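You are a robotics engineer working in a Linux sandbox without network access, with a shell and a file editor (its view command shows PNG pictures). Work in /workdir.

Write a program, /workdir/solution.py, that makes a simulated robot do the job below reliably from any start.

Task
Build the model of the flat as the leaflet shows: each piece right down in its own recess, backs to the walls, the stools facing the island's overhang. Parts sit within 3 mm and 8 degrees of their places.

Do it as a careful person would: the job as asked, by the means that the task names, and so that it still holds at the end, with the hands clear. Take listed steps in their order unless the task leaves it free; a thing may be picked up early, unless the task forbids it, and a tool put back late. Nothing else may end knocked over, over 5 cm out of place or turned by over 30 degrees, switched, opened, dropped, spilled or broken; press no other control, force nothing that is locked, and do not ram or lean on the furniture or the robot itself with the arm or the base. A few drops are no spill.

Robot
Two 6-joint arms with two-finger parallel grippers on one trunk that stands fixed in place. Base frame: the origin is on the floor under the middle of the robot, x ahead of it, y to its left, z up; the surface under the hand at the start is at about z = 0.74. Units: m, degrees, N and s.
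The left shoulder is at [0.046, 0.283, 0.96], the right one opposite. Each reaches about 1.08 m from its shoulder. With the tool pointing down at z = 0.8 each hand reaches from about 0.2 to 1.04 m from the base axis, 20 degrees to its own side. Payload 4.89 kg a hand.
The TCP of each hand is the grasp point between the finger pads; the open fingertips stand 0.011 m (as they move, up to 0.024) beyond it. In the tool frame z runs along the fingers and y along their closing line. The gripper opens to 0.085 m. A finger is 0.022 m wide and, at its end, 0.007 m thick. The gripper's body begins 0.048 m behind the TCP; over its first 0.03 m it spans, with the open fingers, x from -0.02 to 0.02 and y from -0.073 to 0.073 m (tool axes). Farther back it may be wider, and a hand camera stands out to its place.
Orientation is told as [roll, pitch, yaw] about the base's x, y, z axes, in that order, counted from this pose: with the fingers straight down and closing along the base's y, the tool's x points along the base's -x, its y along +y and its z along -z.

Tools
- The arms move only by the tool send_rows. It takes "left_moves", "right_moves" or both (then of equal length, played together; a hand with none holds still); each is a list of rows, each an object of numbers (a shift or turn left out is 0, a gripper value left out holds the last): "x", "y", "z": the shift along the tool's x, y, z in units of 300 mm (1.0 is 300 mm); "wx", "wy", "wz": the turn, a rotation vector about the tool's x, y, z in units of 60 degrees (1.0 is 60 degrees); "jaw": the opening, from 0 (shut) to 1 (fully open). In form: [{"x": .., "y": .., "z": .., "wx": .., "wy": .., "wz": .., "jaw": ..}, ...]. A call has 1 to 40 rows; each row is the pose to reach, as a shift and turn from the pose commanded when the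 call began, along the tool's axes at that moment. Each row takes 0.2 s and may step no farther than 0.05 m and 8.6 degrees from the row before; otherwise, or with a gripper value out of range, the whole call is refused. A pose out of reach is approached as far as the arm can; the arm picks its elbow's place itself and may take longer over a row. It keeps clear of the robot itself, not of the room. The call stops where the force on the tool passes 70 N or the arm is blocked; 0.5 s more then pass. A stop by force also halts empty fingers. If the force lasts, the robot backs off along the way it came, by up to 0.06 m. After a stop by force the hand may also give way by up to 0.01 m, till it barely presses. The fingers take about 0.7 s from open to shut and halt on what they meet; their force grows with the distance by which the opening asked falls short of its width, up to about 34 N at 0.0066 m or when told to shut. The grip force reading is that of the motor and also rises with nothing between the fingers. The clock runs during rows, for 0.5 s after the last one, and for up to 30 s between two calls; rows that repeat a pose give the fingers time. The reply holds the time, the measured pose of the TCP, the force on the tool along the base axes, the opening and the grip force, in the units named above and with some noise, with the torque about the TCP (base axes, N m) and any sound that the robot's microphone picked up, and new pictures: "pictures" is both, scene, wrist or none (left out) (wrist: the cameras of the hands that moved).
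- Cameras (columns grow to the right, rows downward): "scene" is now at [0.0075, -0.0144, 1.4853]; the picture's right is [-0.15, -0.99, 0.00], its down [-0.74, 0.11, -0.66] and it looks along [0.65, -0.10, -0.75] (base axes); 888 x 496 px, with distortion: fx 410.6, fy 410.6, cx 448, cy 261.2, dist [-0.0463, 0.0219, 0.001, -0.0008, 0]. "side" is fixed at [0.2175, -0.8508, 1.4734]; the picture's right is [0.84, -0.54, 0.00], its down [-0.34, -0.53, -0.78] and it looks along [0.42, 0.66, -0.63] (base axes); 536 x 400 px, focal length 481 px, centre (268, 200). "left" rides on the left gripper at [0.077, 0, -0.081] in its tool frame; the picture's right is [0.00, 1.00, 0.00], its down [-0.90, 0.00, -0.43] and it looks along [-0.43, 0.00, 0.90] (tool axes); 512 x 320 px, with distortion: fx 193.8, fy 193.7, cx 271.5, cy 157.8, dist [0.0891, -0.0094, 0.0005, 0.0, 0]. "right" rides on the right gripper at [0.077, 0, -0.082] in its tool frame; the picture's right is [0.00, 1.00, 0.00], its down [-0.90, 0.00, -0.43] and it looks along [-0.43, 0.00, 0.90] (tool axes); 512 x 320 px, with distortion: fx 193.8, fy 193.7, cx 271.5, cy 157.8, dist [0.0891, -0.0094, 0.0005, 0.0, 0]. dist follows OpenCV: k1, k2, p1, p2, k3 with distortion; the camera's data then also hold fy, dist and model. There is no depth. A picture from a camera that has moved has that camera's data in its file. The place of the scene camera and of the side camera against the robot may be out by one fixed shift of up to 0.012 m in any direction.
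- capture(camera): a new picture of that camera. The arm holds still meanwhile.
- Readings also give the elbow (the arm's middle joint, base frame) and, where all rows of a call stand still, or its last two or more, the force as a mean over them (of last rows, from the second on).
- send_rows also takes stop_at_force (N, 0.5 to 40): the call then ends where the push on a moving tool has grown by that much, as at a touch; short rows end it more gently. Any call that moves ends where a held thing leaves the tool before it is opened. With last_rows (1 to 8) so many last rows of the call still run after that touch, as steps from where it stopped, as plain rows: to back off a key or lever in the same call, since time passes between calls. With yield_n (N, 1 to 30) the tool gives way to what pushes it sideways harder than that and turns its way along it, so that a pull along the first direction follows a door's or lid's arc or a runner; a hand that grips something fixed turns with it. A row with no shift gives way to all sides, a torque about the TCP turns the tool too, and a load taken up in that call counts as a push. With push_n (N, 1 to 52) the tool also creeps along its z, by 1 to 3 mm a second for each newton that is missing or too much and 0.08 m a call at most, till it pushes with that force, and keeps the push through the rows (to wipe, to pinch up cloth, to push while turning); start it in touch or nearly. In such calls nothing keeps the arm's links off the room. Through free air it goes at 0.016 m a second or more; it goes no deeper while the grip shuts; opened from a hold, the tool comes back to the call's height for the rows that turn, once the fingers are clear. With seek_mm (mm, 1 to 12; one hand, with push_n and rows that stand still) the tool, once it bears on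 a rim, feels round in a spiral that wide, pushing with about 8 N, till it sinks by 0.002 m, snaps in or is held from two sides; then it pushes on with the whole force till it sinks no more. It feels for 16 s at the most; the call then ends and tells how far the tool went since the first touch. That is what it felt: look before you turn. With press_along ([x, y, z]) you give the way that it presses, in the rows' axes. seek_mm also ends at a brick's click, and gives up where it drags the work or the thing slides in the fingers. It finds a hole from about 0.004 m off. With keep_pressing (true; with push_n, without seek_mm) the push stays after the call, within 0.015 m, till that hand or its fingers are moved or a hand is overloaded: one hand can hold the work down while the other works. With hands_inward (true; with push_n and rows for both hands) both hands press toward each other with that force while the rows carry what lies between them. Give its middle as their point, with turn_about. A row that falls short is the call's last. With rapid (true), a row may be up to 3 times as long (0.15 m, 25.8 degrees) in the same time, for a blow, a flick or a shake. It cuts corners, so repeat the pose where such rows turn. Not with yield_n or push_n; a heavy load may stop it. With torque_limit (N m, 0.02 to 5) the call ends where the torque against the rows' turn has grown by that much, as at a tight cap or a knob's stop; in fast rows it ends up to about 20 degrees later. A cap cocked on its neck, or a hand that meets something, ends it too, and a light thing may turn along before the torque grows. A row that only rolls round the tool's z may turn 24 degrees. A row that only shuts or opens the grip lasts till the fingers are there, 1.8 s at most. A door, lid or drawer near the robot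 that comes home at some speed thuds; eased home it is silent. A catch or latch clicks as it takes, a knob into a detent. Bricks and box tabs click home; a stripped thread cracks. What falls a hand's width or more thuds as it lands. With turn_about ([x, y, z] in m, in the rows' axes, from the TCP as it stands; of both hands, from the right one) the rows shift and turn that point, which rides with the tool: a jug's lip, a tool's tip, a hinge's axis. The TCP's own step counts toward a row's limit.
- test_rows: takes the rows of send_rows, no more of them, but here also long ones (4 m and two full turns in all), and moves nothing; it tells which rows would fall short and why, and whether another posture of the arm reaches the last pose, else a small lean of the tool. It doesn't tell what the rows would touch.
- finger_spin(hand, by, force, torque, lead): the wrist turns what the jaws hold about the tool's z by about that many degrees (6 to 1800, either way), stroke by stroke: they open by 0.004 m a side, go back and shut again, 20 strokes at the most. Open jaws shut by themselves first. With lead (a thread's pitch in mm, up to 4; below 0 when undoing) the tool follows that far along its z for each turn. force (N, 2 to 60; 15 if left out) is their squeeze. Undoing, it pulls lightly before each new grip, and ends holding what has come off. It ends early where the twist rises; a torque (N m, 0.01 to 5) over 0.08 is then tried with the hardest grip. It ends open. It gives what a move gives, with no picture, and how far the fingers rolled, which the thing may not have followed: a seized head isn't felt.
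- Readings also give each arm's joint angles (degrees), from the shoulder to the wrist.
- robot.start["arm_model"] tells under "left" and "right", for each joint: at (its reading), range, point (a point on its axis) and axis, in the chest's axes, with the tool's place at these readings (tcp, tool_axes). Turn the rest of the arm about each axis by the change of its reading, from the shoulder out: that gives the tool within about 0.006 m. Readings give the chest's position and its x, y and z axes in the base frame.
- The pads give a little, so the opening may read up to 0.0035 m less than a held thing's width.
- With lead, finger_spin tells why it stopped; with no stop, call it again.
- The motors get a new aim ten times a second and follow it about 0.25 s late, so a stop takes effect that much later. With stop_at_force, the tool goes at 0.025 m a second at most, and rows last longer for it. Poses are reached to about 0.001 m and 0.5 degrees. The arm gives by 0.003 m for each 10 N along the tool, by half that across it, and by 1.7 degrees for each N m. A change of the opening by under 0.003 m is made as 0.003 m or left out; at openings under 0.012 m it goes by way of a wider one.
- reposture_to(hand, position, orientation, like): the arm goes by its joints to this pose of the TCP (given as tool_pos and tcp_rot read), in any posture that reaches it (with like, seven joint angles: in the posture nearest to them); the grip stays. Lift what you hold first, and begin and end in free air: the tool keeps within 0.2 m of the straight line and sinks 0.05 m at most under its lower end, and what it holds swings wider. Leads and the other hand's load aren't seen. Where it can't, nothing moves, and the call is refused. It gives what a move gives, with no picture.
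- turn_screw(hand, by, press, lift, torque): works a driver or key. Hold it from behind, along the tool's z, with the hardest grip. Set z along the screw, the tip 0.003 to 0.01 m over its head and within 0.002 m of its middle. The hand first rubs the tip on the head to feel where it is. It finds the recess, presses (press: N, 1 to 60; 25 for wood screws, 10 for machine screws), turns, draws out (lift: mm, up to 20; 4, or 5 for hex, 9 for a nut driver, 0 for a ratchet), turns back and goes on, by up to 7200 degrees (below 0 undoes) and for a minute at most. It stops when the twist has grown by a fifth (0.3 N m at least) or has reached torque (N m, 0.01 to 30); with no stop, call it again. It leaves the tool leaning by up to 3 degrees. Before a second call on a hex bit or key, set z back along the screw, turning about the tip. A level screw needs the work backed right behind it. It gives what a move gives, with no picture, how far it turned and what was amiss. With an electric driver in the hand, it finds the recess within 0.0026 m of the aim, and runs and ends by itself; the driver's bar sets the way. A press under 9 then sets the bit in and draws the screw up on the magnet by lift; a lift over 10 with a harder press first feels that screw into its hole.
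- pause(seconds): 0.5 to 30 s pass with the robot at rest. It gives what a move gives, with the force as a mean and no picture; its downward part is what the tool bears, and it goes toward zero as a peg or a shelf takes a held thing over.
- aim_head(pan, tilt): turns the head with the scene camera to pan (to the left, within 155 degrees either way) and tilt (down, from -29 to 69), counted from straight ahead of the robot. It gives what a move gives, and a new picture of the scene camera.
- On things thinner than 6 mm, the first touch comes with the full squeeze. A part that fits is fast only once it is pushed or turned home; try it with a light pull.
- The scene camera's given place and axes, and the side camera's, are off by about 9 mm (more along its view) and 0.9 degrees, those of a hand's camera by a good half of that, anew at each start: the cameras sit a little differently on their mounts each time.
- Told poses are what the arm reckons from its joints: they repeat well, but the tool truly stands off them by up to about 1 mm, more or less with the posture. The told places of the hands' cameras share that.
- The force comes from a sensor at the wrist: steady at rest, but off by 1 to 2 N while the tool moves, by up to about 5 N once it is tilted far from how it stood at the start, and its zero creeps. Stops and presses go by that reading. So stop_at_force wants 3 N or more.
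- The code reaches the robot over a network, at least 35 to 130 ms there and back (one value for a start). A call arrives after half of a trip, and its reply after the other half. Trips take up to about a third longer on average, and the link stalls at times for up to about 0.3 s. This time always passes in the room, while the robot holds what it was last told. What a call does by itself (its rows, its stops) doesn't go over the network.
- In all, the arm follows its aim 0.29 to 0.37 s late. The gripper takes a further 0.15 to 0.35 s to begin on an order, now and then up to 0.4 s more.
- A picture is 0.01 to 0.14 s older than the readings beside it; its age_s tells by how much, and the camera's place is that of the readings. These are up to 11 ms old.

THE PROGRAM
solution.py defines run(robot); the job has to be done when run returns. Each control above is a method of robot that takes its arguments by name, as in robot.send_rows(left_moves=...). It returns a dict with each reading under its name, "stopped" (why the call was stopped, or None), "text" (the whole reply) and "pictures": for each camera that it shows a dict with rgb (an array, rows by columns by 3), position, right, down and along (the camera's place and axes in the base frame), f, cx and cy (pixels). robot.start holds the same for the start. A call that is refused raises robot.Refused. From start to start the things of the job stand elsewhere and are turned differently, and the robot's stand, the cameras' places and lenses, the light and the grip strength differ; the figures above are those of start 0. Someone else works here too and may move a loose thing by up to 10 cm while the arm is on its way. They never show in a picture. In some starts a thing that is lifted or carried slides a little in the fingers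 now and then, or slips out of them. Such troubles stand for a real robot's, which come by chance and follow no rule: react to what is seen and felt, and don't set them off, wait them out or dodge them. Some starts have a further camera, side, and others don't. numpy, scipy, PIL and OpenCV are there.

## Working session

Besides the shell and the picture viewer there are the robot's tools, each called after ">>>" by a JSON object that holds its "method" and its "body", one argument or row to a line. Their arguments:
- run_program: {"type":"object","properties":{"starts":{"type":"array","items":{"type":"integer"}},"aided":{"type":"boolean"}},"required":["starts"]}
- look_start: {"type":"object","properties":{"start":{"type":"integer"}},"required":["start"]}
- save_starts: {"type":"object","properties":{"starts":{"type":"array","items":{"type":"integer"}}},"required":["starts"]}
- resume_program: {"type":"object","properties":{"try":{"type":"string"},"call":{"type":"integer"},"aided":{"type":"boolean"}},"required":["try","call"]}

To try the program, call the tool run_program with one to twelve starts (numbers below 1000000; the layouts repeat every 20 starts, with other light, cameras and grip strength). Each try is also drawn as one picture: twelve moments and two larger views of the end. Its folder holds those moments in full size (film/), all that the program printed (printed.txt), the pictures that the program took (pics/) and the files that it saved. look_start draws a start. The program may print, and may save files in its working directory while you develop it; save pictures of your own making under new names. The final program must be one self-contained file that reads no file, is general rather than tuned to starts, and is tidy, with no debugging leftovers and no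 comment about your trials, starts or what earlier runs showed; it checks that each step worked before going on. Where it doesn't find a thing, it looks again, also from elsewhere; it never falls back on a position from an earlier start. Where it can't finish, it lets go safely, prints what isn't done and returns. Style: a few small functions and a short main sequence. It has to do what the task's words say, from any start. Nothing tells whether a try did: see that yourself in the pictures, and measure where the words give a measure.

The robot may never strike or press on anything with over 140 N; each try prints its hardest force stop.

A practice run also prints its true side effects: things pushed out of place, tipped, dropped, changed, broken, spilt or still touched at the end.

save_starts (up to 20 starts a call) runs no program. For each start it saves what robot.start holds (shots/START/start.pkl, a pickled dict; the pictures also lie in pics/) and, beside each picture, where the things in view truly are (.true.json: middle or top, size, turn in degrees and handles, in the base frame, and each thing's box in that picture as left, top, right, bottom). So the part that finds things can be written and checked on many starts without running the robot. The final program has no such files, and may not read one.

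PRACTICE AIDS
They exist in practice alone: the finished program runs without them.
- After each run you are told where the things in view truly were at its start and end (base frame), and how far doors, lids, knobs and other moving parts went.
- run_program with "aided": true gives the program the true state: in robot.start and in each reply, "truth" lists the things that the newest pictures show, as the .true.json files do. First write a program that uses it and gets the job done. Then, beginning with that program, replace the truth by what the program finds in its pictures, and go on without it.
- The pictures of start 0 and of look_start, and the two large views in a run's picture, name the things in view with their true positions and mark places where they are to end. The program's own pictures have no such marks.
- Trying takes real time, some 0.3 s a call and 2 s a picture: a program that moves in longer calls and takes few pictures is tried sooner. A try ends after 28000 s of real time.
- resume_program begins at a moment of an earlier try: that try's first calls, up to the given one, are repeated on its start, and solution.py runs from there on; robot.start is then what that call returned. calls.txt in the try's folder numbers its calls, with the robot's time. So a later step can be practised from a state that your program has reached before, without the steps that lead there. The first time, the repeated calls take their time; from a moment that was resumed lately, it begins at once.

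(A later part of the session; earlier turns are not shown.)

```bash
cd /workdir; cat src/a_geometry.py src/b_kit.py
```

```text
"""Builds the model flat. Lengths are in mm, angles in degrees, poses are 4x4 matrices in the robot's base frame."""
from contextlib import suppress
from dataclasses import dataclass
from functools import cached_property
from itertools import product

import cv2
import numpy as np
from numpy.linalg import inv, norm
from scipy.spatial import ConvexHull
from scipy.spatial.transform import Rotation

RANDOM = np.random.default_rng(0)


class Trouble(Exception):
    """A step did not work out."""


class Lost(Trouble):
    """A piece is nowhere to be seen."""


# ---------------------------------------------------------------- geometry

def frame(x=0.0, y=0.0, z=0.0, roll=0.0, pitch=0.0, yaw=0.0):
    """A pose from its coordinates; arrays of coordinates give a stack of poses."""
    values = np.stack(np.broadcast_arrays(x, y, z, roll, pitch, yaw), -1).astype(float)
    pose = np.tile(np.eye(4), values.shape[:-1] + (1, 1))
    pose[..., :3, :3] = Rotation.from_euler("xyz", values[..., 3:].reshape(-1, 3), degrees=True).as_matrix().reshape(pose[..., :3, :3].shape)
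    pose[..., :3, 3] = values[..., :3]
    return pose


def coords(pose):
    return np.r_[pose[:3, 3], Rotation.from_matrix(pose[:3, :3]).as_euler("xyz", degrees=True)]


def carry(pose, points):
    moved = np.atleast_2d(points) @ np.swapaxes(pose[..., :3, :3], -1, -2) + pose[..., None, :3, 3]
    return moved if np.ndim(points) > 1 else moved[..., 0, :]


def unit(v):
    return v / np.maximum(norm(v, axis=-1, keepdims=True), 1e-9)


def tilt(pose):
    return np.degrees(np.arccos(np.clip(pose[..., 2, 2], -1, 1)))


def at_height(pose, z):
    return frame(z=z - pose[..., 2, 3]) @ pose


def span(low, high, step):
    return np.arange(low, high + step / 2, step)


def wrap(angle):
    return (angle + 180) % 360 - 180


def grid(*axes):
    return np.stack(np.meshgrid(*axes, indexing="ij"), -1).reshape(-1, len(axes))


def in_parts(function, items, size):
    """Applies the function to so many items at a time, which keeps the arrays small."""
    return np.concatenate([function(part) for part in np.array_split(items, 1 + len(items) // size)])


def spaced(length, step):
    n = max(1, round(length / step))
    return (np.arange(n) + 0.5) / n


def box(colour, x0, x1, y0, y1, z0, z1, radius=0.0):
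    return colour, np.array([[x0, y0], [x1, y0], [x1, y1], [x0, y1]], float), z0, z1, radius


def disc(colour, radius, z0, z1):
    a = np.arange(24) * np.pi / 12
    return colour, radius * np.c_[np.cos(a), np.sin(a)], z0, z1, 0.0


def bounds(parts):
    return np.array([[np.r_[outline.min(0), z0], np.r_[outline.max(0), z1]] for _, outline, z0, z1, _ in parts])


DIRECTIONS = frame(0, 0, 0, 0, np.degrees(np.arccos(1 - 2 * spaced(200, 1))), 137.5 * np.arange(200))[:, :3, 2]


class Shape:
    """A body made of upright convex prisms, with sample points along its edges."""

    def __init__(self, parts, step=2.0):
        self.parts = parts
        planes, self.first, edges = [], [], []
        up = np.array([0.0, 0, 1])
        for colour, outline, z0, z1, radius in parts:
            ring = np.c_[outline, np.zeros(len(outline))]
            out = np.cross(unit(np.roll(ring, -1, 0) - ring), up)
            self.first.append(len(planes))
            planes += [np.r_[n, n @ p] for n, p in zip(out, ring)] + [np.r_[up, z1], np.r_[-up, -z0]]
            for a, b, n, before in zip(ring, np.roll(ring, -1, 0), out, np.roll(out, 1, 0)):
                lines = [(a + z1 * up, b + z1 * up, n, up), (a + z0 * up, b + z0 * up, n, -up), (a + z0 * up, a + z1 * up, n, before)]
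                trim = radius + 0.75 if len(ring) == 4 else 0
                for p, q, n1, n2 in lines[:0 if colour == "glass" else 1 if z1 - z0 < 0.5 else 3 if len(ring) == 4 else 2]:
                    length, along = norm(q - p) - 2 * trim, unit(q - p)
                    if length > 0.5:
                        t = trim + length * spaced(length, step if length > 10 else step / 2)[:, None]
                        edges.append(np.c_[p + t * along - radius * (n1 + n2), np.tile(np.r_[along, n1, n2, radius, length / len(t)], (len(t), 1))])
        self.planes, self.edges = np.array(planes), np.vstack(edges)
        self.shrink = np.repeat([0.15 + 0.3 * p[4] for p in parts], np.diff(self.first + [len(planes)]))
        self.bounds = bounds(parts)
        self.low, self.high = self.bounds[:, 0].min(0), self.bounds[:, 1].max(0)
        self.middle, self.corners = (self.low + self.high) / 2, grid(*zip(self.low, self.high))

    @cached_property
    def skin(self):
        """Samples of the surface: their homogeneous points as columns, their colours, and the area that each shows toward each of DIRECTIONS."""
        size, faces = self.high - self.low, []
        step = np.sqrt(size @ np.roll(size, 1) / 300)
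        for (colour, outline, *_), (low, high) in zip(self.parts, self.bounds):
            for axis, side in product(range(3), (0, 1)):
                shares = grid(*([side] if i == axis else spaced(high[i] - low[i], step) for i in range(3)))
                normal, area = np.eye(3)[axis] * (2 * side - 1), np.prod(np.delete(high - low, axis)) / len(shares)
                if len(outline) > 4:
                    shares[:, :2] = 0.5 + (shares[:, :2] - 0.5) * np.sqrt(1 - 2 * (shares[:, 1::-1] - 0.5) ** 2)
                if area > step ** 2 / 40:
                    faces += [(at + 0.03 * normal, list(COLOURS).index(colour), area * normal) for at in low + shares * (high - low)]
        at, colour, area = map(np.array, zip(*faces))
        shown = np.array([np.maximum(area @ way, 0) * ~self.hides(at, at + 1000 * way, 0.15) for way in DIRECTIONS])
        keep = shown.any(0)
        return np.float32(np.insert(at[keep], 3, 1, 1).T), np.int32(colour[keep]), np.float32(shown[:, keep])

    def entries(self, starts, ends, grow=0.0):
        """For each line from start to end and each part, the share of the line after which it enters the part; 2 where it misses."""
        normals, offsets = self.planes[:, :3].T.astype(np.float32), (self.planes[:, 3] - self.shrink + grow).astype(np.float32)

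        def shares(lines):
            a, b = lines[:, :3] @ normals - offsets, lines[:, 3:] @ normals - offsets
            t = a / np.where(a == b, 1e-9, a - b)
            enter = np.maximum.reduceat(np.where(a > 0, np.where(b > 0, 2, t), 0), self.first, axis=1)
            leave = np.minimum.reduceat(np.where((a <= 0) & (b > 0), t, 1), self.first, axis=1)
            return np.where(enter < leave, enter, 2)

        return in_parts(shares, np.float32(np.concatenate(np.broadcast_arrays(starts, ends), -1)).reshape(-1, 6), 2000)

    def gap(self, points):
        """About how far each point lies outside the bounding box; negative inside."""
        return np.maximum(self.low - points, points - self.high).max(-1)

    def hides(self, points, eye, grow=0.0):
        return (self.entries(points, eye, grow) < 2).any(1)

    def outline(self, eye):
        """The edge samples that show from the eye: their points, the stretch of edge that each stands for, and whether it is a mere crease."""
        at, along, n1, n2, radius, length = np.split(self.edges, [3, 6, 9, 12, 13], axis=1)
        look = unit(eye - at)
        facing = ((n1 * look).sum(1) > 0).astype(int) + ((n2 * look).sum(1) > 0)
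        side = unit(np.cross(along, look))
        at = at + radius * side * np.sign((side * (n1 + n2)).sum(1, keepdims=True))
        seen = np.where(radius[:, 0] > 0, facing == 1, facing > 0) & ~self.hides(at, eye)
        return at[seen], (along * length)[seen], facing[seen] == 2


def cloud(boxes, step):
    """Points that fill the given boxes."""
    return np.vstack([grid(*(np.linspace(a, b, 2 + int((b - a) / step)) for a, b in zip(low, high))) for low, high in boxes])


def clearance(points, bodies):
    """The least gap between the points and (shape, pose) bodies."""
    return min((shape.gap(carry(inv(pose), points)).min() for shape, pose in bodies), default=99.0)


# ---------------------------------------------------------------- the kit and its leaflet

# Colours against the table's, in logarithms: red over green, blue over green and brightness; then how far the first two vary and shade lowers the third.
COLOURS = {"green": (0, 0, 0.1, 0.045, 0.04, 0.9), "pale": (0.21, 0.05, 0.5, 0.035, 0.045, 0.55), "white": (0.19, 0.09, 0.65, 0.04, 0.05, 0.6),
           "blue": (0, 0.28, 0.4, 0.08, 0.06, 0.6), "slate": (-0.15, 0.39, 0.1, 0.15, 0.07, 0.75), "navy": (-0.2, 0.8, -0.6, 0.2, 0.16, 0.8),
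           "wood": (0.35, -0.22, 0.2, 0.055, 0.13, 0.7), "taupe": (0.25, -0.02, 0.15, 0.04, 0.055, 0.55), "grey": (0.17, 0.14, 0, 0.035, 0.04, 0.3),
           "black": (0.18, 0.12, -1, 0.1, 0.1, 0.8), "cream": (0.26, -0.1, 0.4, 0.045, 0.08, 0.7), "tan": (0.34, -0.14, 0.1, 0.07, 0.12, 0.7),
           "floor": (0.38, -0.15, -0.5, 0.12, 0.22, 0.8), "glass": (-0.02, 0.14, 0.35, 0.07, 0.07, 0.6)}


def plinth(length, width):
    return box("wood", -length / 2, length / 2, -width / 2, width / 2, 0, 8)


def legs(half, top):
    return [box("wood", x - 1, x + 1, y - 1, y + 1, 8, top, 0.99) for x in (-half, half) for y in (-half, half)]


def wall(colour, length, *panes):
    glass = [box("glass", -half, half, -4.1, 4.1, low, high) for half, low, high in panes]
    return [box(colour, -length / 2, length / 2, -4, 4, 0, 80), box("grey", 1 - length / 2, length / 2 - 1, -3, 3, 79.8, 80.1), *glass]


# A piece's origin is under its middle, x runs along it and its front faces -y.
SHAPES = {kind: Shape(parts) for kind, parts in {
    "fridge unit": [plinth(146, 24), box("blue", -73, 0, -12, 12, 8, 64), box("blue", 0, 73, -12, 12, 52, 64), box("white", 0, 73, 9.5, 12, 8, 52),
                    box("blue", 33.6, 37, -12, 10, 8, 52), box("blue", 70, 73, -12, 10, 8, 52)],
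    "hob unit": [plinth(126, 24), box("blue", -63, 63, -12, 12, 8, 40.3), box("white", -63, 63, -12, 12, 40.3, 43),
                 box("black", -52, -28, -9, 9, 42.9, 43.3), box("black", -51, -29, -12.3, -11, 16, 38)],
    "island": [plinth(74, 36), box("blue", -36, 36, -18, 8, 8, 40.3), box("white", -37, 37, -18, 18, 40.3, 43),
               box("grey", -21.7, -3.9, -15.3, -2.2, 42.9, 43.3), box("wood", -13, -11, 0, 2, 43, 57, 0.99)],
    "stool": [plinth(18, 18), box("taupe", -8.8, 8.8, -8.8, 8.8, 28, 35, 2), box("taupe", -8.8, 8.8, 5, 9, 34, 44, 1.5), *legs(6, 28)],
    "sofa": [plinth(98, 32), box("navy", -49, 49, -16, 16, 8, 21, 1.5), box("navy", -49, 49, 7, 16, 21, 36, 3), box("navy", -49, -41, -16, 7, 21, 35, 3),
             box("navy", 41, 49, -16, 7, 21, 35, 3), box("navy", -40, 40, -14.5, 7, 21, 25.5, 2)],
    "tv unit": [plinth(70, 16), box("white", -35, 35, -8, 8, 8, 27), box("wood", -28, -22, 0, 6, 27, 43, 2.9)],
    "small table": [plinth(22, 22), disc("white", 11, 26, 29), *legs(6, 26)],
    "large table": [plinth(30, 30), disc("white", 15, 22, 25), *legs(8.7, 22)],
    "panelled wall": wall("white", 198), "marble wall": wall("white", 96, (16, 49, 67)), "blue wall": wall("slate", 70),
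    "window wall": wall("white", 158, (20, 49, 72)), "balcony wall": wall("white", 158, (62, 20, 71)),
    "brown wall": wall("tan", 160), "cream wall": wall("cream", 178),
}.items()}
for kind, shape in SHAPES.items():
    if kind.endswith("wall"):
        shape.edges = shape.edges[shape.edges[:, 2] != 80]  # the rim round the cap is too thin to measure by
CAP = Shape([box("grey", -30, 30, -1.5, 1.5, 79.8, 80.1)])
SIZE = {kind: shape.bounds[0, 1, :2] * 2 for kind, shape in SHAPES.items()}

# The leaflet's steps in order: each piece with the middle of its recess on the base and its turn there.
STEPS = [("fridge unit", 126, -66, 180), ("hob unit", 187, 15, -90), ("island", 98, 41, 90), ("stool", 62, 62, 90), ("stool", 62, 18, 90),
         ("sofa", -96, -62, 180), ("tv unit", -60, 70, 0), ("small table", -122, -16, 0), ("large table", -72, -14, 0),
         ("panelled wall", -111, 86, 0), ("marble wall", 162, 86, 0), ("blue wall", 75, 86, 0), ("window wall", 206, 0, -90),
         ("balcony wall", -206, 0, 90), ("brown wall", 130, -86, 180), ("cream wall", -121, -86, 180)]

# Ways to take a piece from above: the turn of the hand against the piece and the height of the fingertips over its foot.
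GRIPS = {"fridge unit": [(0, 40)], "hob unit": [(0, 20)], "island": [(0, 20), (90, 24)], "stool": [(90, 20)], "sofa": [(0, 12)],
         "tv unit": [(0, 12), (90, 12)], "small table": [(0, 13)], "large table": [(0, 12)], "brown wall": [(0, 65.5)]}
TABLE_Z, BASE_Z, RACKED_Z, RECESS_DEPTH = 740.0, 762.0, 752.0, 8.0


def is_wall(kind):
    return kind.endswith("wall")


def is_table(kind):
    return kind.endswith("table")


def like_turns(kind):
    """The turns about the upright after which a piece is the same again."""
    return (0, 180) if is_wall(kind) else (0, 90, 180, 270) if is_table(kind) else (0,)


def recess(kind, x, y, yaw):
    a, b = (SIZE[kind][::-1] if yaw % 180 else SIZE[kind]) / 2 + 0.4
    return box("floor", x - a, x + a, y - b, y + b, -0.4, 0)


BASE = Shape([box("pale", -220, 220, -102, 102, -0.45, -0.05)] + [recess(*step) for step in STEPS], 4.0)
BOARD = Shape(BASE.parts + [box("floor", -220, 220, -102, 102, -22, -8), box("pale", -220, 220, -102, 102, -8, -0.2)], 50.0)
RACKS = {Shape([box("wood", -105, 105, -100, 100, 0, 22)], 6.0): {"blue wall": -75, "cream wall": -25, "balcony wall": 25, "panelled wall": 75},
         Shape([box("wood", -95, 95, -75, 75, 0, 22)], 6.0): {"marble wall": -50, "window wall": 0, "brown wall": 50}}
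LEAFLET = Shape([box("pale", -210, 210, 0, 300, -4, 0)], 6.0)


def loaded(rack, slots):
    """A rack together with the walls that stand in it, given as {kind: y}."""
    lift = RACKED_Z - TABLE_Z
    return Shape(rack.parts + [(colour, outline + [0, y], z0 + lift, z1 + lift, 0) for kind, y in slots.items() for colour, outline, z0, z1, _ in SHAPES[kind].parts], 6.0)


def tip_depth(width):
    """How far the fingertips stand beyond the grasp point."""
    return np.sqrt(57.15 ** 2 - (width / 2 - 5.3) ** 2) - 32.4


def hand_parts(width):
    """The fingers and palm in the hand's frame: z points to the wrist, y along the closing line, the camera is at -x."""
    gap, tip = width / 2, -tip_depth(width)
    parts = [box("black", -20, 20, -45, 45, 57, 80)]
    for y0, y1, x, z0, z1 in ((gap, gap + 7, 11, 0, 38), (gap + 6, gap + 13, 7, 2, 36), (gap + 2, gap + 20, 19, 37, 62), (gap / 2 + 6, gap / 2 + 52, 19, 60, 95)):
        parts += [box("black", -x, x, y0, y1, tip + z0, tip + z1), box("black", -x, x, -y1, -y0, tip + z0, tip + z1)]
    return parts


CAMERA_AND_WRIST = [box("black", -112, -40, -45, 45, 64, 130), box("black", -45, 55, -45, 45, 64, 180), box("black", -60, 60, -60, 60, 180, 300)]


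def hand_cloud(width):
    """Points that fill the hand with its camera and wrist."""
    return np.vstack([cloud(bounds(hand_parts(width)), 11), cloud(bounds(CAMERA_AND_WRIST), 24)])
```

```bash
cd /workdir; cat src/c_a_vision.py
```

```text
# ---------------------------------------------------------------- measuring in pictures

PADS = frame(z=-12)


class View:
    """A picture with its camera. The mount corrects the camera's told place; covers are bodies that ride with it."""

    def __init__(self, picture, mount=np.eye(4)):
        self.rgb = picture["rgb"].astype(np.float32)
        self.told = np.eye(4)
        self.told[:3, :3] = Rotation.from_matrix(np.array([picture[k] for k in ("right", "down", "along")]).T).as_matrix()
        self.told[:3, 3] = 1000 * np.array(picture["position"])
        self.pose, self.hand, self.covers = self.told @ mount, None, []
        self.focal = np.array([picture["f"], picture.get("fy", picture["f"])])
        self.centre = np.array([picture["cx"], picture["cy"]])
        self.dist = np.array(picture.get("dist", np.zeros(5)), float)
        shade = cv2.GaussianBlur(np.log(self.rgb + 25), (0, 0), 0.6)
        self.slopes = [cv2.Sobel(shade, -1, *order, scale=1 / 8) for order in ((1, 0), (0, 1))]

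    def pixels(self, points):
        """Projects points given in the camera's frame."""
        k1, k2, p1, p2, k3 = self.dist
        depth = np.maximum(points[..., 2], 1e-3)
        x, y = points[..., 0] / depth, points[..., 1] / depth
        r = np.minimum(x * x + y * y, 4.0)
        g = 1 + r * (k1 + r * (k2 + r * k3))
        bent = np.stack([x * g + 2 * p1 * x * y + p2 * (r + 2 * x * x), y * g + p1 * (r + 2 * y * y) + 2 * p2 * x * y], -1)
        return bent * self.focal + self.centre

    def shows(self, points, others=()):
        """Tells which points lie in the picture and behind none of the other bodies."""
        uv = self.pixels(carry(inv(self.pose), points))
        seen = ((uv >= 3) & (uv <= np.array(self.rgb.shape[1::-1]) - 4)).all(1)
        for shape, pose in [*self.covers, *others]:
            if seen.any():
                seen[seen] = ~shape.hides(carry(inv(pose), points[seen]), (inv(pose) @ self.pose)[:3, 3], 1.0)
        return seen

    def edges(self, shape, pose, others=()):
        """The shape's edge samples that show: their points, pixels, stretches in pixels, and which are creases."""
        local = inv(self.pose) @ pose
        at, along, crease = shape.outline(inv(local)[:3, 3])
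        seen = self.shows(carry(pose, at), others)
        uv = self.pixels(carry(local, at[seen]))
        return at[seen], uv, self.pixels(carry(local, (at + along)[seen])) - uv, crease[seen]


def sample(image, uv, method=cv2.INTER_LINEAR):
    uv = uv.astype(np.float32)
    return cv2.remap(image, uv[..., 0], uv[..., 1], method, borderMode=cv2.BORDER_REPLICATE)


def match_edges(view, shape, pose, reach, others=()):
    """Finds for each edge sample the picture's edge within reach: points, pixels found, normals and weights."""
    at, uv, run, crease = view.edges(shape, pose, others)
    if not len(at):
        return at, uv, run, np.zeros(0), np.zeros(0)
    tangent = unit(run)
    normal = tangent[:, ::-1] * [-1, 1]
    steps = np.arange(-reach - 1, reach + 1.01, 0.25)
    profile = sum(sample(view.rgb, (uv + shift * tangent)[:, None] + steps[:, None] * normal[:, None], cv2.INTER_CUBIC) for shift in (-0.8, 0, 0.8)) / 3
    slope = norm(profile[:, 6:] - profile[:, :-6], axis=2)
    before, here, after, steps = slope[:, :-2], slope[:, 1:-1], slope[:, 2:], steps[4:-4]
    merit = np.where((here >= before) & (here > after), here * np.exp(-0.5 * (steps / reach) ** 2), 0)
    pick = np.arange(len(at)), merit.argmax(1)
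    a, b, c = before[pick], here[pick], after[pick]
    offset = steps[pick[1]] + 0.125 * (a - c) / np.minimum(a - 2 * b + c, -1e-6)
    length = np.minimum(norm(run, axis=1) / 2, 1) * np.where(crease, 0.4, 1)
    return at, uv + np.clip(offset, -reach, reach)[:, None] * normal, normal, length * (merit[pick] > 0) * np.clip((b - 8) / 30, 0, 1), length


def settle(views, matches, placings, x, spread, tolerance):
    """Robust Gauss-Newton steps on x, where placings(x) gives the body's pose in each camera. Returns x and the share of edges that agree."""
    def misses(x):
        return np.concatenate([((view.pixels(carry(local, m[0])) - m[1]) * m[2]).sum(1) for view, m, local in zip(views, matches, placings(x))])
    weight, length = (np.concatenate([m[i] for m in matches]) for i in (3, 4))
    for _ in range(3):
        miss = misses(x)
        slope = np.array([(misses(x + d) - miss) / 0.01 for d in 0.01 * np.eye(len(x))]).T
        w = weight / (1 + (miss / tolerance) ** 2)
        x = x - np.linalg.solve(slope.T @ (w[:, None] * slope) + np.diag(1 / np.square(spread)), slope.T @ (w * miss) + x / np.square(spread))
    return x, length[(np.abs(misses(x)) < 0.7) & (weight > 0)].sum() / (length.sum() + 3)


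def fit(views, shape, pose, spread, reaches=(3, 2, 1.25, 1.25), others=()):
    """Draws a pose onto the pictures' edges. Spread tells how loose each of its six coordinates is."""
    x = np.zeros(6)
    for reach in reaches:
        matches = [match_edges(view, shape, pose @ frame(*x), reach, others) for view in views]
        x, agree = settle(views, matches, lambda x: [inv(view.pose) @ pose @ frame(*x) for view in views], x, spread, reach / 3)
    return pose @ frame(*x), agree


def edge_strength(view, uv, tangent):
    """How clearly the picture has an edge along the tangent at these pixels, from 0 to 1."""
    du, dv = (sample(slope, uv) for slope in view.slopes)
    edge = np.maximum(norm(dv * tangent[:, :1] - du * tangent[:, 1:], axis=2) - norm(du * tangent[:, :1] + dv * tangent[:, 1:], axis=2), 0)
    return edge / (edge + 0.04)


def best_slide(view, points, score, moves):
    """Of these moves between the finger pads, the one after which the points' pixels score best; small moves are preferred."""
    uv = view.pixels(carry(inv(view.pose) @ view.hand @ PADS @ frame(*moves.T), points))
    merit = score(uv) - np.abs(moves) @ [0.02, 0, 0.005, 0, 0.005, 0.002]
    return moves[merit.argmax()], merit.max()


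class Tracing:
    """A held piece's edges just as the picture taken at the grasp shows them, in the frame of the finger pads."""

    def __init__(self, view, shape, held):
        local = inv(view.pose) @ view.hand @ held
        at, found, normal, weight, length = match_edges(view, shape, view.hand @ held, 1.5)
        clear = weight > 0.3 * length
        at, found, normal, weight = carry(local, at[clear]), found[clear], normal[clear], weight[clear]
        scale = at[:, 2:] / view.focal[0] * [1, 1, 0]
        at += np.insert(found - view.pixels(at), 2, 0, 1) * scale
        self.tangent, self.weight, back = normal[:, ::-1] * [1, -1], weight, inv(view.hand @ PADS) @ view.pose
        self.at, self.along = carry(back, at), (2 * weight[:, None] * np.insert(self.tangent, 2, 0, 1) * scale) @ back[:3, :3].T

    def outline(self, eye):
        return self.at, self.along, np.zeros(len(self.at), bool)


def fit_held(grasp, view, piece, held, others):
    """Measures furniture that may have slid and swung between the fingers since the grasp. A table, held by its round top, may also have spun."""
    tracing, pads = Tracing(grasp, piece.shape, held), view.hand @ PADS
    weight = tracing.weight * view.shows(carry(pads, tracing.at), others)

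    def score(uv):
        return edge_strength(view, uv, tracing.tangent) @ weight / (weight.sum() + 1)

    spin = 3 if is_table(piece.kind) else 0.3
    unmoved = fit([view], tracing, pads, [0.01, 0.3, 0.01, 0.01, 0.01, 0.3], (1.25,), others)[1]
    move = best_slide(view, tracing.at, score, grid(span(-2, 2, 1), [0], span(-16, 3, 0.5), [0], span(-14, 14, 1), [0]))[0]
    if is_table(piece.kind):
        move = best_slide(view, tracing.at, score, move + grid([0], [0], span(-1, 1, 0.5), [0], span(-8, 8, 1), span(-40, 40, 2)))[0]
    pose, agree = fit([view], tracing, pads @ frame(*move), [0.2, 0.3, 1, 0.05, 1, spin], (1.5, 1.25), others)
    note("   unmoved", round(unmoved, 2), round(agree, 2), coords(inv(pads) @ pose))
    return (inv(view.hand) @ pose @ inv(PADS) @ held, agree) if agree > unmoved + 0.1 else (held, unmoved)


def wall_end(shape, held):
    """Points on the end of a held wall that faces the camera: three on the cap, three on the foot, and some between."""
    end = shape.low[0] * np.sign(held[0, 0])
    return np.array([[x, y, z] for x, z in ((end - np.sign(end), 80), (end, 0)) for y in (-1.5, 0, 1.5)] + [[end, 0, z] for z in range(8, 66, 6)])


def fit_held_wall(view, shape, held, lifted=True):
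    """Measures a wall, which the camera sees edge-on, by the end of its grey cap and, once lifted, by its foot against the dark slot."""
    def score(uv):
        rise = sample(view.rgb, uv[:, :6] - [0, 0.75], cv2.INTER_CUBIC) - sample(view.rgb, uv[:, :6] + [0, 0.75], cv2.INTER_CUBIC)
        cap, foot = (np.sqrt(np.maximum(step.mean(1).max(1), 0) / 60) for step in (rise[:, :3], -rise[:, 3:]))
        uneven = np.ptp(sample(view.rgb, uv[:, 6:]), axis=1).max(1)
        return (cap + foot) / 2 - np.maximum(uneven - 20, 0) / 120 if lifted else cap

    moves = grid([0], [0], span(-16, 4, 0.25), [0], span(-12, 12, 0.125), [0]) if lifted else grid(span(-6, 6, 0.1), *[[0]] * 5)
    move, merit = best_slide(view, carry(inv(PADS) @ held, wall_end(shape, held)), score, moves)
    pose = view.hand @ PADS @ frame(*move) @ inv(PADS) @ held
    return inv(view.hand) @ fit([view], shape, pose, [0.01, 0.5, 0.01, 0.2, 0.003, 0.3], (1.25, 1.25))[0], merit
```

```bash
cd /workdir; cat src/c_z_search.py
```

```text
# ---------------------------------------------------------------- finding things by their colours

FAR = 2000.0


def likeness(rgb):
    """How much each pixel looks like each of COLOURS, from 0 to 1."""
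    red, green, blue = np.moveaxis(np.log(cv2.GaussianBlur(rgb, (0, 0), 0.6) + 8), 2, 0)
    tone = np.dstack([red - green, blue - green, (red + green + blue) / 3])
    table = (tone[..., 0] < -0.04) & (tone[..., 1] < 0.02) & (tone[..., 0] + tone[..., 1] < -0.18)
    if table.sum() < 200:
        raise Trouble("the table does not show")
    palette = np.float32(list(COLOURS.values()))
    a, b, shade = (tone[..., i, None] - np.median(tone[table, i]) - palette[:, i] for i in range(3))
    misfit = np.square(a / palette[:, 3]) + np.square(b / palette[:, 4]) + np.square(np.maximum(shade / 0.2, -shade / palette[:, 5]))
    return 1 / (1 + np.square(misfit / 6))


class Backdrop:
    """A picture without distortion, and how far the table and the known bodies explain its colours."""

    def __init__(self, view, bodies=()):
        size = view.rgb.shape[:2]
        self.pose, self.lens = view.pose, np.r_[np.c_[np.diag(view.focal), view.centre + 0.5], [[0, 0, 1]]]
        self.rays = np.dstack([(np.indices(size)[::-1].transpose(1, 2, 0) - view.centre) / view.focal, np.ones(size)])
        uv = view.pixels(self.rays)
        self.likeness = likeness(sample(view.rgb, uv))
        self.explained = self.likeness[..., 0].copy()
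        table = cv2.erode(np.uint8(cv2.blur(self.explained, (3, 3)) > 0.6), np.ones((5, 5)))
        if not table.any():
            raise Trouble("the table does not show")
        self.rim = cv2.convexHull(cv2.findNonZero(table))[:, 0]
        cv2.fillConvexPoly(table, self.rim, 1)
        self.inside = np.pad(((uv > 0) & (uv < np.array(size[::-1]) - 1)).all(2)[1:-1, 1:-1], 1)
        self.depth = np.float32(FAR * self.inside * cv2.dilate(table, np.ones((5, 5))))
        for shape, pose in [*view.covers, *bodies]:
            self.add(shape, pose)

    def draw(self, shape, pose, margin=0.15):
        """The pixels at which a body would show, its depth there, and how much they look like it."""
        back = inv(pose) @ self.pose
        corners = carry(inv(back), grid(*zip(shape.low - margin, shape.high + margin))) @ self.lens.T
        uv = corners[:, :2] / np.maximum(corners[:, 2:], 1)
        (left, top), (right, bottom) = np.clip([uv.min(0), uv.max(0) + 2], 0, self.depth.shape[::-1]).astype(int)
        v, u = grid(range(top, bottom), range(left, right)).astype(int).T
        entries = FAR * shape.entries(back[:3, 3], carry(back, FAR * self.rays[v, u]), margin)
        colour = np.array([list(COLOURS).index(part[0]) for part in shape.parts])[entries.argmin(1)]
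        front = self.inside[v, u] & (entries.min(1) < np.where(self.depth[v, u] > 0, self.depth[v, u], FAR))
        return (v[front], u[front]), entries.min(1)[front], self.likeness[v, u, colour][front]

    def add(self, shape, pose):
        """Draws a body in. The leaflet with its drawings explains any colour."""
        pixels, depth, like = self.draw(shape, pose, 2 if shape is LEAFLET else 0.15)
        self.depth[pixels], self.explained[pixels] = depth, 0.85 * self.likeness[pixels].max(1) if shape is LEAFLET else like

    def floor_points(self, rays, height):
        rays, eye = rays @ self.pose[:3, :3].T, self.pose[:3, 3]
        rays = rays[rays[:, 2] < -0.3]
        return eye + rays * (height - eye[2]) / rays[:, 2:]

    def gain(self, shape, poses, stride):
        """For each pose, how many more pixels the shape explains there, and how many it covers."""
        at, colour, shown = (values[..., ::stride] for values in shape.skin)
        local, (rows, columns) = inv(self.pose) @ poses, self.depth.shape
        x, y, z = np.float32(self.lens @ local[:, :3]).transpose(1, 0, 2) @ at
        z = np.maximum(z, 20)
        pixel = np.clip(y / z, 0, rows - 1).astype(np.int32) * columns + np.clip(x / z, 0, columns - 1).astype(np.int32)
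        area = shown[((inv(local)[:, :3, 3] - shape.middle) @ DIRECTIONS.T).argmax(1)] * (z - 2 < self.depth.take(pixel)) / z ** 2
        gain = area * (self.likeness.take(pixel * len(COLOURS) + colour) - self.explained.take(pixel))
        return np.array([gain.sum(1), area.sum(1)]) * stride * self.lens[0, 0] ** 2

    def spots(self, shape, height, step):
        """Grid cells at this height that lie behind unexplained pixels of the shape's colours."""
        like = self.likeness[..., np.unique(shape.skin[1])].max(2) - self.explained
        rays = self.rays[cv2.erode(np.uint8((like > 0.4) & (self.depth > 160)), np.ones((2, 2))) > 0]
        return np.unique(np.rint(self.floor_points(rays, height)[:, :2] / step), axis=0)


def gains(backdrops, shape, poses, stride=1):
    return np.hstack([sum(backdrop.gain(shape, part, stride) for backdrop in backdrops) for part in np.array_split(poses, 1 + len(poses) // (100 * stride))])


def nudged(shape, poses, moves):
    """The poses after shifts and turns about the shape's middle, along the base frame's axes."""
    middle = frame(*carry(poses, shape.middle).T)
    return middle @ frame(*moves.T) @ inv(middle) @ poses


def climb(backdrops, shape, poses, spread, keep=16, rounds=8):
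    """Improves the most promising poses by ever smaller random steps. Returns the best, its gain and the gain's share of its area."""
    if len(poses) > 200:
        poses = poses[np.argsort(-gains(backdrops, shape, poses, 7)[0])[:200]]
    merit = gains(backdrops, shape, poses)[0]
    for scale, count in zip(np.geomspace(1, 0.12, rounds), np.geomspace(keep, 2, rounds)):
        trials = np.repeat(poses[np.argsort(-merit)[:round(count)]], 24, 0)
        trials = nudged(shape, trials, RANDOM.normal(size=(len(trials), 6)) * spread * scale * (np.arange(len(trials))[:, None] % 24 > 0))
        gain, area = gains(backdrops, shape, trials)
        best = gain.reshape(-1, 24).argmax(1) + np.arange(0, len(trials), 24)
        poses, merit = trials[best], gain[best]
    return trials[gain.argmax()], gain.max(), gain.max() / (area[gain.argmax()] + 10)


def scatter(backdrops, shape, stance, count):
    """Poses as in the stance, turned every way, at the places where the pictures show something of the shape's colours."""
    step, middle = 3 + norm(shape.high[:2] - shape.low[:2]) / 18, carry(stance, shape.middle)
    cells, votes = np.unique(np.vstack([backdrop.spots(shape, middle[2], step) for backdrop in backdrops]), axis=0, return_counts=True)
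    x, y = np.repeat(step * cells[np.argsort(-votes * RANDOM.uniform(size=len(votes)))[:count]] if len(cells) else np.zeros((1, 2)), 10, 0).T
    return frame(x, y, 0, 0, 0, 36 * (np.arange(len(x)) + RANDOM.uniform(size=len(x)))) @ frame(*-middle[:2]) @ stance, step


def turned(shape, pose, step):
    """The pose turned about the upright through the shape's middle, in steps all the way round."""
    return nudged(shape, pose, grid([0], [0], [0], [0], [0], range(0, 360, step)))


def flipped(shape, pose):
    """The poses in which the shape fills about the same space another way round."""
    size, turns = shape.high - shape.low, frame(0, 0, 0, *Rotation.create_group("O").as_euler("xyz", degrees=True).T)
    alike = np.abs(np.abs(turns[:, :3, :3]) @ size - size).max(1) < 17
    return pose @ frame(*shape.middle) @ turns[alike] @ frame(*-shape.middle)


def seek(backdrops, shape, stance=frame(z=TABLE_Z)):
    """Searches the pictures for a shape that stands as in the stance."""
    poses, step = scatter(backdrops, shape, stance, 700)
    pose = climb(backdrops, shape, poses, [step, step, 0, 0, 0, 10])[0]
    return climb(backdrops, shape, turned(shape, pose, 90), [step / 2, step / 2, 0, 0, 0, 5], 4)


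def fit_mount(views, base):
    """Finds the error of a hand camera's mount together with the base's pose."""
    def placings(x):
        return [inv(view.told @ frame(*x[:6])) @ base @ frame(*x[6:]) for view in views]

    matches, x = [], np.zeros(12)
    for view in views:
        pose = climb([Backdrop(view)], BOARD, base @ frame(*grid(span(-40, 40, 8), span(-40, 40, 8), [-8, 0, 8], [0], [0], [-3, 0, 3]).T), [4, 4, 4, 0.5, 0.5, 1], rounds=12)[0]
        matches.append(match_edges(view, BASE, fit([view], BASE, pose, [3, 3, 3, 1, 1, 1])[0], 1.25))
    for tolerance in (30, 5, 1, 0.6, 0.4, 0.4):
        x, agree = settle(views, matches, placings, x, [8, 8, 8, 1, 1, 1, 20, 20, 1, 0.01, 0.01, 3], tolerance)
        if tolerance <= 1:
            for view in views:
                view.pose = view.told @ frame(*x[:6])
            matches = [match_edges(view, BASE, base @ frame(*x[6:]), 1.5) for view in views]
    return frame(*x[:6]), base @ frame(*x[6:]), agree


def fit_leaflet(views, pose, others):
    guesses = nudged(LEAFLET, pose, grid(span(-60, 60, 10), span(-60, 60, 10), [0], [0], [0], [-5, 0, 5]))
    pose = climb([Backdrop(view, others) for view in views], LEAFLET, guesses, [5, 5, 0, 0, 0, 2])[0]
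    return fit(views, LEAFLET, pose, [5, 1, 5, 0.2, 0.2, 2], (5, 3, 2, 1.25), others)[0]


def identify(backdrops, sought):
    """Finds things that stand on the table, given as {name: shape}, the clearest first. Returns {name: pose} for those that show."""
    guesses, found = {name: seek(backdrops, shape) for name, shape in sought.items()}, {}
    while guesses:
        name = max(guesses, key=lambda name: guesses[name][1] * guesses[name][2])
        shape, (pose, gain, share) = sought[name], guesses.pop(name)
        note("   found", getattr(name, "kind", "rack"), coords(pose)[[0, 1, 5]].round(), round(gain), round(share, 2))
        if gain < 40 or share < 0.35:
            continue
        found[name] = pose
        for backdrop in backdrops:
            backdrop.add(shape, pose)
        for other, (pose, gain, _) in guesses.items():
            if gains(backdrops, sought[other], pose[None])[0, 0] < 0.9 * gain:
                guesses[other] = seek(backdrops, sought[other])
    return found


def resting(shape, attitude, height=TABLE_Z):
    """The attitude, raised or lowered so that the shape's lowest corner is at this height."""
    return frame(z=height - carry(attitude, shape.corners)[:, 2].min()) @ attitude


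def levelled(shape, pose):
    """The nearest pose in which the shape lies flat on the table, the base or the floor of a recess or slot."""
    axis = pose[:3, np.abs(pose[2, :3]).argmax()]
    turn = Rotation.from_rotvec(unit(np.cross(axis, [0, 0, axis[2]])) * np.arccos(min(1, abs(axis[2]))))
    pose = nudged(shape, pose, np.r_[0, 0, 0, turn.as_euler("xyz", degrees=True)])
    options = [resting(shape, pose, height) for height in (TABLE_Z, RACKED_Z, BASE_Z - RECESS_DEPTH, BASE_Z)]
    return min(options, key=lambda option: abs(option[2, 3] - pose[2, 3]))


@dataclass
class Sighting:
    pose: np.ndarray
    gain: float
    match: float
    agree: float
    area: float

    def likely(self):
        return self.match > 0.45 and self.agree > 0.3

    def clear(self):
        return self.match > 0.68 and self.agree > 0.6


class Inspection:
    """Close pictures of one piece among the other bodies."""

    def __init__(self, views, shape, others):
        self.views, self.shape, self.others = views, shape, others
        self.backdrops = [Backdrop(view, others) for view in views]

    def judge(self, pose, spread, reaches=(2, 1.25, 1.25)):
        """Fits the pose to the edges, and tells how well colours and edges bear it out."""
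        pose, agree = fit(self.views, self.shape, pose, spread, reaches, self.others)
        drawn = [(backdrop, *backdrop.draw(self.shape, pose)) for backdrop in self.backdrops]
        like, before = np.hstack([np.array([like, backdrop.explained[pixels]])[:, backdrop.depth[pixels] > 0] for backdrop, pixels, _, like in drawn])
        return Sighting(pose, (like - before).sum(), like.sum() / (len(like) + 20), agree, len(like))

    def level(self, pose, reaches=(2, 1.25, 1.25)):
        up = np.abs(pose[2, :3])
        return self.judge(pose, np.r_[0.1 + 2 * (1 - up), 0.02 + 3 * up], reaches)

    def flat(self, pose):
        return self.level(climb(self.backdrops, self.shape, pose[None], [4, 4, 0, 0, 0, 6], 2)[0])

    def free(self, pose):
        """Fits all six coordinates. A piece that comes out nearly level and just off a surface is set onto it."""
        seen = self.judge(climb(self.backdrops, self.shape, pose[None], [3, 3, 3, 6, 6, 6], 3, 12)[0], [2, 2, 2, 3, 3, 3])
        level = levelled(self.shape, seen.pose)
        shift = carry(seen.pose - level, self.shape.corners)
        return self.flat(level) if np.ptp(shift, axis=0).max() < 3.5 and abs(shift[:, 2].mean()) < 6 else seen

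    def leaning(self, pose):
        """For a wall, sightings of it tipped about its foot."""
        rolls = (-19, -12, -6, 6, 12, 19) if self.shape.high[1] < 5 else ()
        return [self.judge(pose @ frame(z=9, roll=roll) @ frame(z=-9), [2, 1.5, 1, 3, 1, 1.5], (4, 2.5, 1.5, 1.25)) for roll in rolls]

    def best(self, sightings, bonus=0.0):
        """The sighting that the pictures bear out best; the first has the bonus."""
        area = max(s.area for s in sightings) + 20
        merits = [s.gain / area + 0.4 * s.agree + bonus * (s is sightings[0]) for s in sightings]
        note("      best", *(f"{m:.2f}({s.match:.2f},{s.agree:.2f})" for m, s in zip(merits, sightings)))
        return sightings[int(np.argmax(merits))]

    def near(self, pose):
        """The best sighting close to the expected pose, or to that pose turned round."""
        guesses = turned(self.shape, levelled(self.shape, pose), 90 if self.shape.high[0] < 20 else 180)
        flat = self.best([self.level(guesses[0], (3, 2, 1.25, 1.25)), *map(self.flat, guesses)], 0.02)
        return self.best([flat, self.free(flat.pose), self.free(pose), *self.leaning(pose)], 0.08)

    def right_way_up(self, seen, foot):
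        """Tells a wall's cap from its foot: by the colour on top where it stands free, else by the windows or by where the foot was last."""
        options = [self.judge(pose, [0.01] * 6, (1.25,)) for pose in (seen.pose, seen.pose @ frame(z=80, roll=180))]
        upright, inverted = sorted(options, key=lambda option: tilt(option.pose))
        if tilt(upright.pose) < 5 and upright.pose[2, 3] < TABLE_Z + 6:
            grey = np.concatenate([backdrop.draw(CAP, upright.pose)[2] for backdrop in self.backdrops] + [[1]])
            note("   grey", round(np.median(grey), 2))
            return upright if np.median(grey) > 0.45 else inverted
        return self.best(sorted(options, key=lambda option: norm(option.pose[:3, 3] - foot)), 0.15 if tilt(upright.pose) < 40 else 0.03)

    def anywhere(self):
        """Searches the whole pictures for the piece in any attitude."""
        found = []
        for roll, pitch in [(roll, 0) for roll in range(0, 360, 45)] + [(0, 90), (0, -90)]:
            poses = np.vstack([scatter(self.backdrops, self.shape, resting(self.shape, frame(roll=roll, pitch=pitch), z), 250)[0] for z in (TABLE_Z, BASE_Z)])
            pose = climb(self.backdrops, self.shape, poses, [6, 6, 4, 8, 8, 10], 8)[0]
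            found += [self.best([self.flat(levelled(self.shape, pose)), self.free(pose)], 0.08)]
        first = self.best(found)
        return self.best([first, *map(self.free, flipped(self.shape, first.pose)), *self.leaning(first.pose)], 0.02)
```

```bash
cd /workdir; cat src/d_arm.py
```

```text
# ---------------------------------------------------------------- the arms

FLIP = np.array([-1.0, 1, -1])
LENS = frame(-77, 0, 81, 0, -25.5, 0)
WRIST = np.array([0, 0, 242.0])
HIGH = 885.0


class Arm:
    """One arm. Its pose is that of the hand's frame, which is the base frame's own when the fingers point down."""

    def __init__(self, robot, side):
        self.robot, self.side, self.sign = robot, side, 1 if side == "left" else -1
        self.shoulder = 1000 * np.add(robot.start["chest position"], robot.start["arm_model"][side]["point"][0])
        self.mount, self.camera, self.bias = None, None, np.zeros(3)
        self.piece, self.held, self.shut_at, self.parked = None, None, None, False
        self.read(robot.start)

    def read(self, reply):
        self.pose = frame(*1000 * np.array(reply[self.side + "_tool_pos"]) + self.bias, *reply[self.side + "_tcp_rot"])
        self.width = 1000 * reply[self.side + "_gripper_width"]

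    def send(self, poses, width=None, **options):
        """One call of the robot. Tells whether it was stopped, and raises Trouble if the held piece is gone."""
        steps = inv(self.pose) @ np.array(poses)
        values = np.c_[FLIP * steps[:, :3, 3] / 300, FLIP * Rotation.from_matrix(steps[:, :3, :3]).as_rotvec(degrees=True) / 60]
        jaw = {} if width is None else {"jaw": float(np.clip(width / 85, 0, 1))}
        rows = [dict(zip(("x", "y", "z", "wx", "wy", "wz"), row), **jaw) for row in values.tolist()]
        try:
            reply = self.robot.send_rows(**{self.side + "_moves": rows}, **options)
        except self.robot.Refused as refusal:
            raise Trouble(f"a move of the {self.side} arm was refused: {refusal}")
        self.read(reply)
        if self.piece and ("left the tool" in (reply["stopped"] or "") or self.width < self.shut_at - 4):
            self.let_fall()
            self.grip(self.shut_at + 12)
            raise Trouble("it slipped out of the fingers")
        return reply["stopped"]

    def let_fall(self):
        self.piece.pose, self.piece = self.pose @ self.held, None

    def posture(self, poses):
        """The first joint's angle, the last one's, how far the arm is stretched, and the height of the wrist."""
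        wrist = carry(poses, WRIST) - self.shoulder
        pan = np.arctan2(wrist[..., 1], wrist[..., 0]) + self.sign * np.arcsin(np.minimum(1, 133.3 / norm(wrist[..., :2], axis=-1)))
        link = unit(np.cross(np.stack([-np.sin(pan), np.cos(pan), 0 * pan], -1), poses[..., :3, 2]))
        twist = np.arctan2(-(link * poses[..., :3, 1]).sum(-1), (link * poses[..., :3, 0]).sum(-1))
        x, y, z = np.moveaxis(wrist - 100 * link, -1, 0)
        return np.degrees(pan), np.degrees(twist), np.hypot(x * np.cos(pan) + y * np.sin(pan), z), z + self.shoulder[2]

    def stretch(self, points):
        return self.posture(frame(points[..., 0], points[..., 1], HIGH))[2]

    def overreach(self, poses):
        """By how much the poses lie outside what the arm reaches with ease."""
        pan, twist, stretch, height = self.posture(poses)
        x, y, _ = np.moveaxis(carry(poses, WRIST), -1, 0)
        near_body = 260 + 0.4 * np.maximum(0, -self.sign * y) - x
        return np.maximum.reduce([0 * pan, np.abs(twist) - 166, stretch - 802, 170 - stretch, 875 - height, near_body, tilt(poses) - 75])

    def reaches(self, poses, height=HIGH + 20):
        """Tells whether the arm reaches the poses, and reaches them raised to the height, too."""
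        return self.overreach(poses) + self.overreach(at_height(poses, np.maximum(poses[..., 2, 3], height))) == 0

    def unwound(self, pose):
        """The pose's coordinates, with the yaw counted so that the last joint stays in range between any two of them."""
        pan, twist = self.posture(pose)[:2]
        values = coords(pose)
        values[5] = pan + twist + wrap(values[5] - pan - twist)
        return values

    def path(self, start, end, stride=45):
        a, b = self.unwound(start), self.unwound(end)
        count = int(np.ceil(max(norm((b - a)[:3]) / stride, norm((b - a)[3:]) / 8, 0.5)))
        return list(frame(*np.linspace(a, b, count + 1)[1:].T))

    def move(self, target, width=None, stride=45, hold=1, **options):
        self.follow(self.path(self.pose, target, stride) + [target] * hold, width, **options)

    def follow(self, poses, width=None, **options):
        """Goes through the poses, in calls that each turn the hand by less than half a turn."""
        while len(poses):
            count = np.argmax(np.r_[np.trace(inv(self.pose) @ poses[:40], axis1=1, axis2=2) < 0.1, True])
            stopped = self.send(poses[:count], width, **options)
            if stopped:
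                raise Trouble(f"the {self.side} arm was stopped: {stopped}")
            miss, poses = coords(inv(poses[count - 1]) @ self.pose), poses[count:]
            if norm(miss[:3]) > 6 or norm(miss[3:]) > 4:
                raise Trouble(f"the {self.side} arm fell short")

    def rise(self, by, stride=15):
        self.move(frame(z=by) @ self.pose, stride=stride, hold=0)

    def back_off(self, by):
        self.move(self.pose @ frame(z=by), stride=15, hold=0)

    def grip(self, width):
        self.send([self.pose], width)

    def look(self):
        view = View(self.robot.capture(camera=self.side)["pictures"][self.side], np.eye(4) if self.mount is None else self.mount)
        if self.mount is not None:
            self.pose = view.told @ inv(self.camera)
        view.hand, view.covers = self.pose, [(Shape(hand_parts(self.width), 50), self.pose)]
        return view

    def align(self, views):
        """Splits the gap between the hand's readings and its camera's told places into a part that turns with the hand and a fixed one."""
        rows = np.vstack([np.c_[view.hand[:3, :3], np.eye(3)] for view in views] + [0.2 * np.eye(6)[3:]])
        gaps = np.concatenate([(view.told - view.hand)[:3, 3] for view in views] + [np.zeros(3)])
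        self.camera = np.eye(4)
        self.camera[:3, 3], bias = np.split(np.linalg.lstsq(rows, gaps, rcond=None)[0], 2)
        self.camera[:3, :3] = Rotation.from_matrix([(inv(view.hand) @ view.told)[:3, :3] for view in views]).mean().as_matrix()
        self.bias = self.bias + bias
        self.pose = frame(*bias) @ self.pose


def aimed_at(point, yaw, pitch, distance):
    """The hand pose whose camera looks at the point."""
    return frame(*point, 0, pitch, yaw) @ frame(*-(LENS @ frame(z=-distance))[:3, 3])


class Ground:
    """A map of how high the bodies on the table stand, each widened by a margin."""
    CORNER, CELL = np.array([0, -1300]), 2

    def __init__(self, bodies, margin):
        height = np.full((700, 1300), TABLE_Z, np.float32)
        for shape, pose in bodies:
            corners = self.cells(carry(pose, shape.corners))
            cells = grid(*(range(low, high + 1) for low, high in zip(corners.min(0), corners.max(0))))
            starts, ends = (carry(inv(pose), np.insert(self.CORNER + self.CELL * (cells + 0.5), 2, z, 1)) for z in (1200, 700))
            np.maximum.at(height, tuple(cells.T), 1200 - 500 * shape.entries(starts, ends, 0.5).min(1))
        brush = cv2.getStructuringElement(cv2.MORPH_ELLIPSE, [1 + 2 * round(abs(margin) / self.CELL)] * 2)
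        self.height = cv2.dilate(height, brush) if margin > 0 else cv2.erode(height, brush)

    def cells(self, points):
        return np.clip(((points[..., :2] - self.CORNER) / self.CELL).astype(int), 0, [699, 1299])

    def gap(self, poses, points):
        """For each pose, the least height of the points over the ground."""
        def gaps(poses):
            at = carry(poses, np.float32(points))
            return (at[..., 2] - self.height[tuple(np.moveaxis(self.cells(at), -1, 0))]).min(-1)

        return in_parts(gaps, np.float32(poses).reshape(-1, 4, 4), 100).reshape(poses.shape[:-2])


def plan_route(arm, target, ground, rim, width):
    """The poses of a way to above the target. A load is kept low and, where that is cheap, over bare table."""
    hand = hand_cloud(width)
    load = carry(arm.held, cloud([(arm.piece.shape.low, arm.piece.shape.high)], 12)) if arm.piece else hand[:1]
    margin, pace = (25, 45) if not arm.piece else (16, 10) if is_wall(arm.piece.kind) else (12, 20)
    points, ends = np.vstack([hand, load]), np.linspace(arm.unwound(arm.pose), arm.unwound(target), 4)

    def trace(knots, shares, points):
        way = np.maximum(0, 1 - np.abs(shares[:, None] - np.arange(4))) @ knots
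        needed = way[..., 2] + margin - ground.gap(frame(*np.moveaxis(way, -1, 0)), points)
        way[..., 2] = needed if arm.piece else np.maximum(needed, np.maximum(way[..., 2], HIGH))
        return way, frame(*np.moveaxis(way, -1, 0))

    def cost(knots):
        way, poses = trace(knots, np.linspace(0, 3, 46), points[::5])
        length = norm(np.diff(way, axis=1), axis=2)
        at = carry(poses, load.mean(0))
        risk = (at[..., 2] - TABLE_Z) / 15 + np.clip(40 - inside(rim, at), 0, 80) / 8 if arm.piece else 0 * at[..., 2]
        return (length * (1 + risk[:, 1:])).sum(1) + 200 * arm.overreach(poses).sum(1)

    knots = ends
    for scale in (1, 0.5, 0.2, 0.1):
        trials = knots + RANDOM.normal(size=(60, 4, 6)) * scale * np.linspace(0, 1, 60)[:, None, None] * np.outer([0, 1, 1, 0], np.r_[220, 220, 0, 0, 0, 0.7 * abs(ends[3, 5] - ends[0, 5])])
        trials[..., 5] = np.clip(trials[..., 5], *sorted(ends[[0, 3], 5]))
        knots = trials[cost(trials).argmin()]
    way, poses = trace(knots, np.linspace(0, 3, 400), points)
    steps = np.abs(np.diff(way, axis=0))
    sweep = norm(np.diff(carry(poses, load[::7])[..., :2], axis=0), axis=2).max(1)
    rows = np.r_[0, np.cumsum(np.maximum.reduce([sweep / pace, norm(steps[:, :2], axis=1) / 42, norm(steps[:, 3:], axis=1) / 7.5]))]
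    marks = np.r_[0, np.flatnonzero(np.diff(rows.astype(int))), 399]
    way[marks, 2] = [way[before:after + 1, 2].max() for before, after in zip(np.r_[0, marks[:-1]], np.r_[marks[1:], 399])]
    stations = [arm.pose, *frame(*way[marks].T)]
    return [pose for a, b in zip(stations, stations[1:]) for pose in arm.path(a, b, 25 if arm.piece else 48)]


def inside(rim, points):
    """How far the points lie inside the table's rim."""
    sides = ConvexHull(rim[:, :2]).equations
    return -(points[..., :2] @ sides[:, :2].T + sides[:, 2]).max(-1)
```

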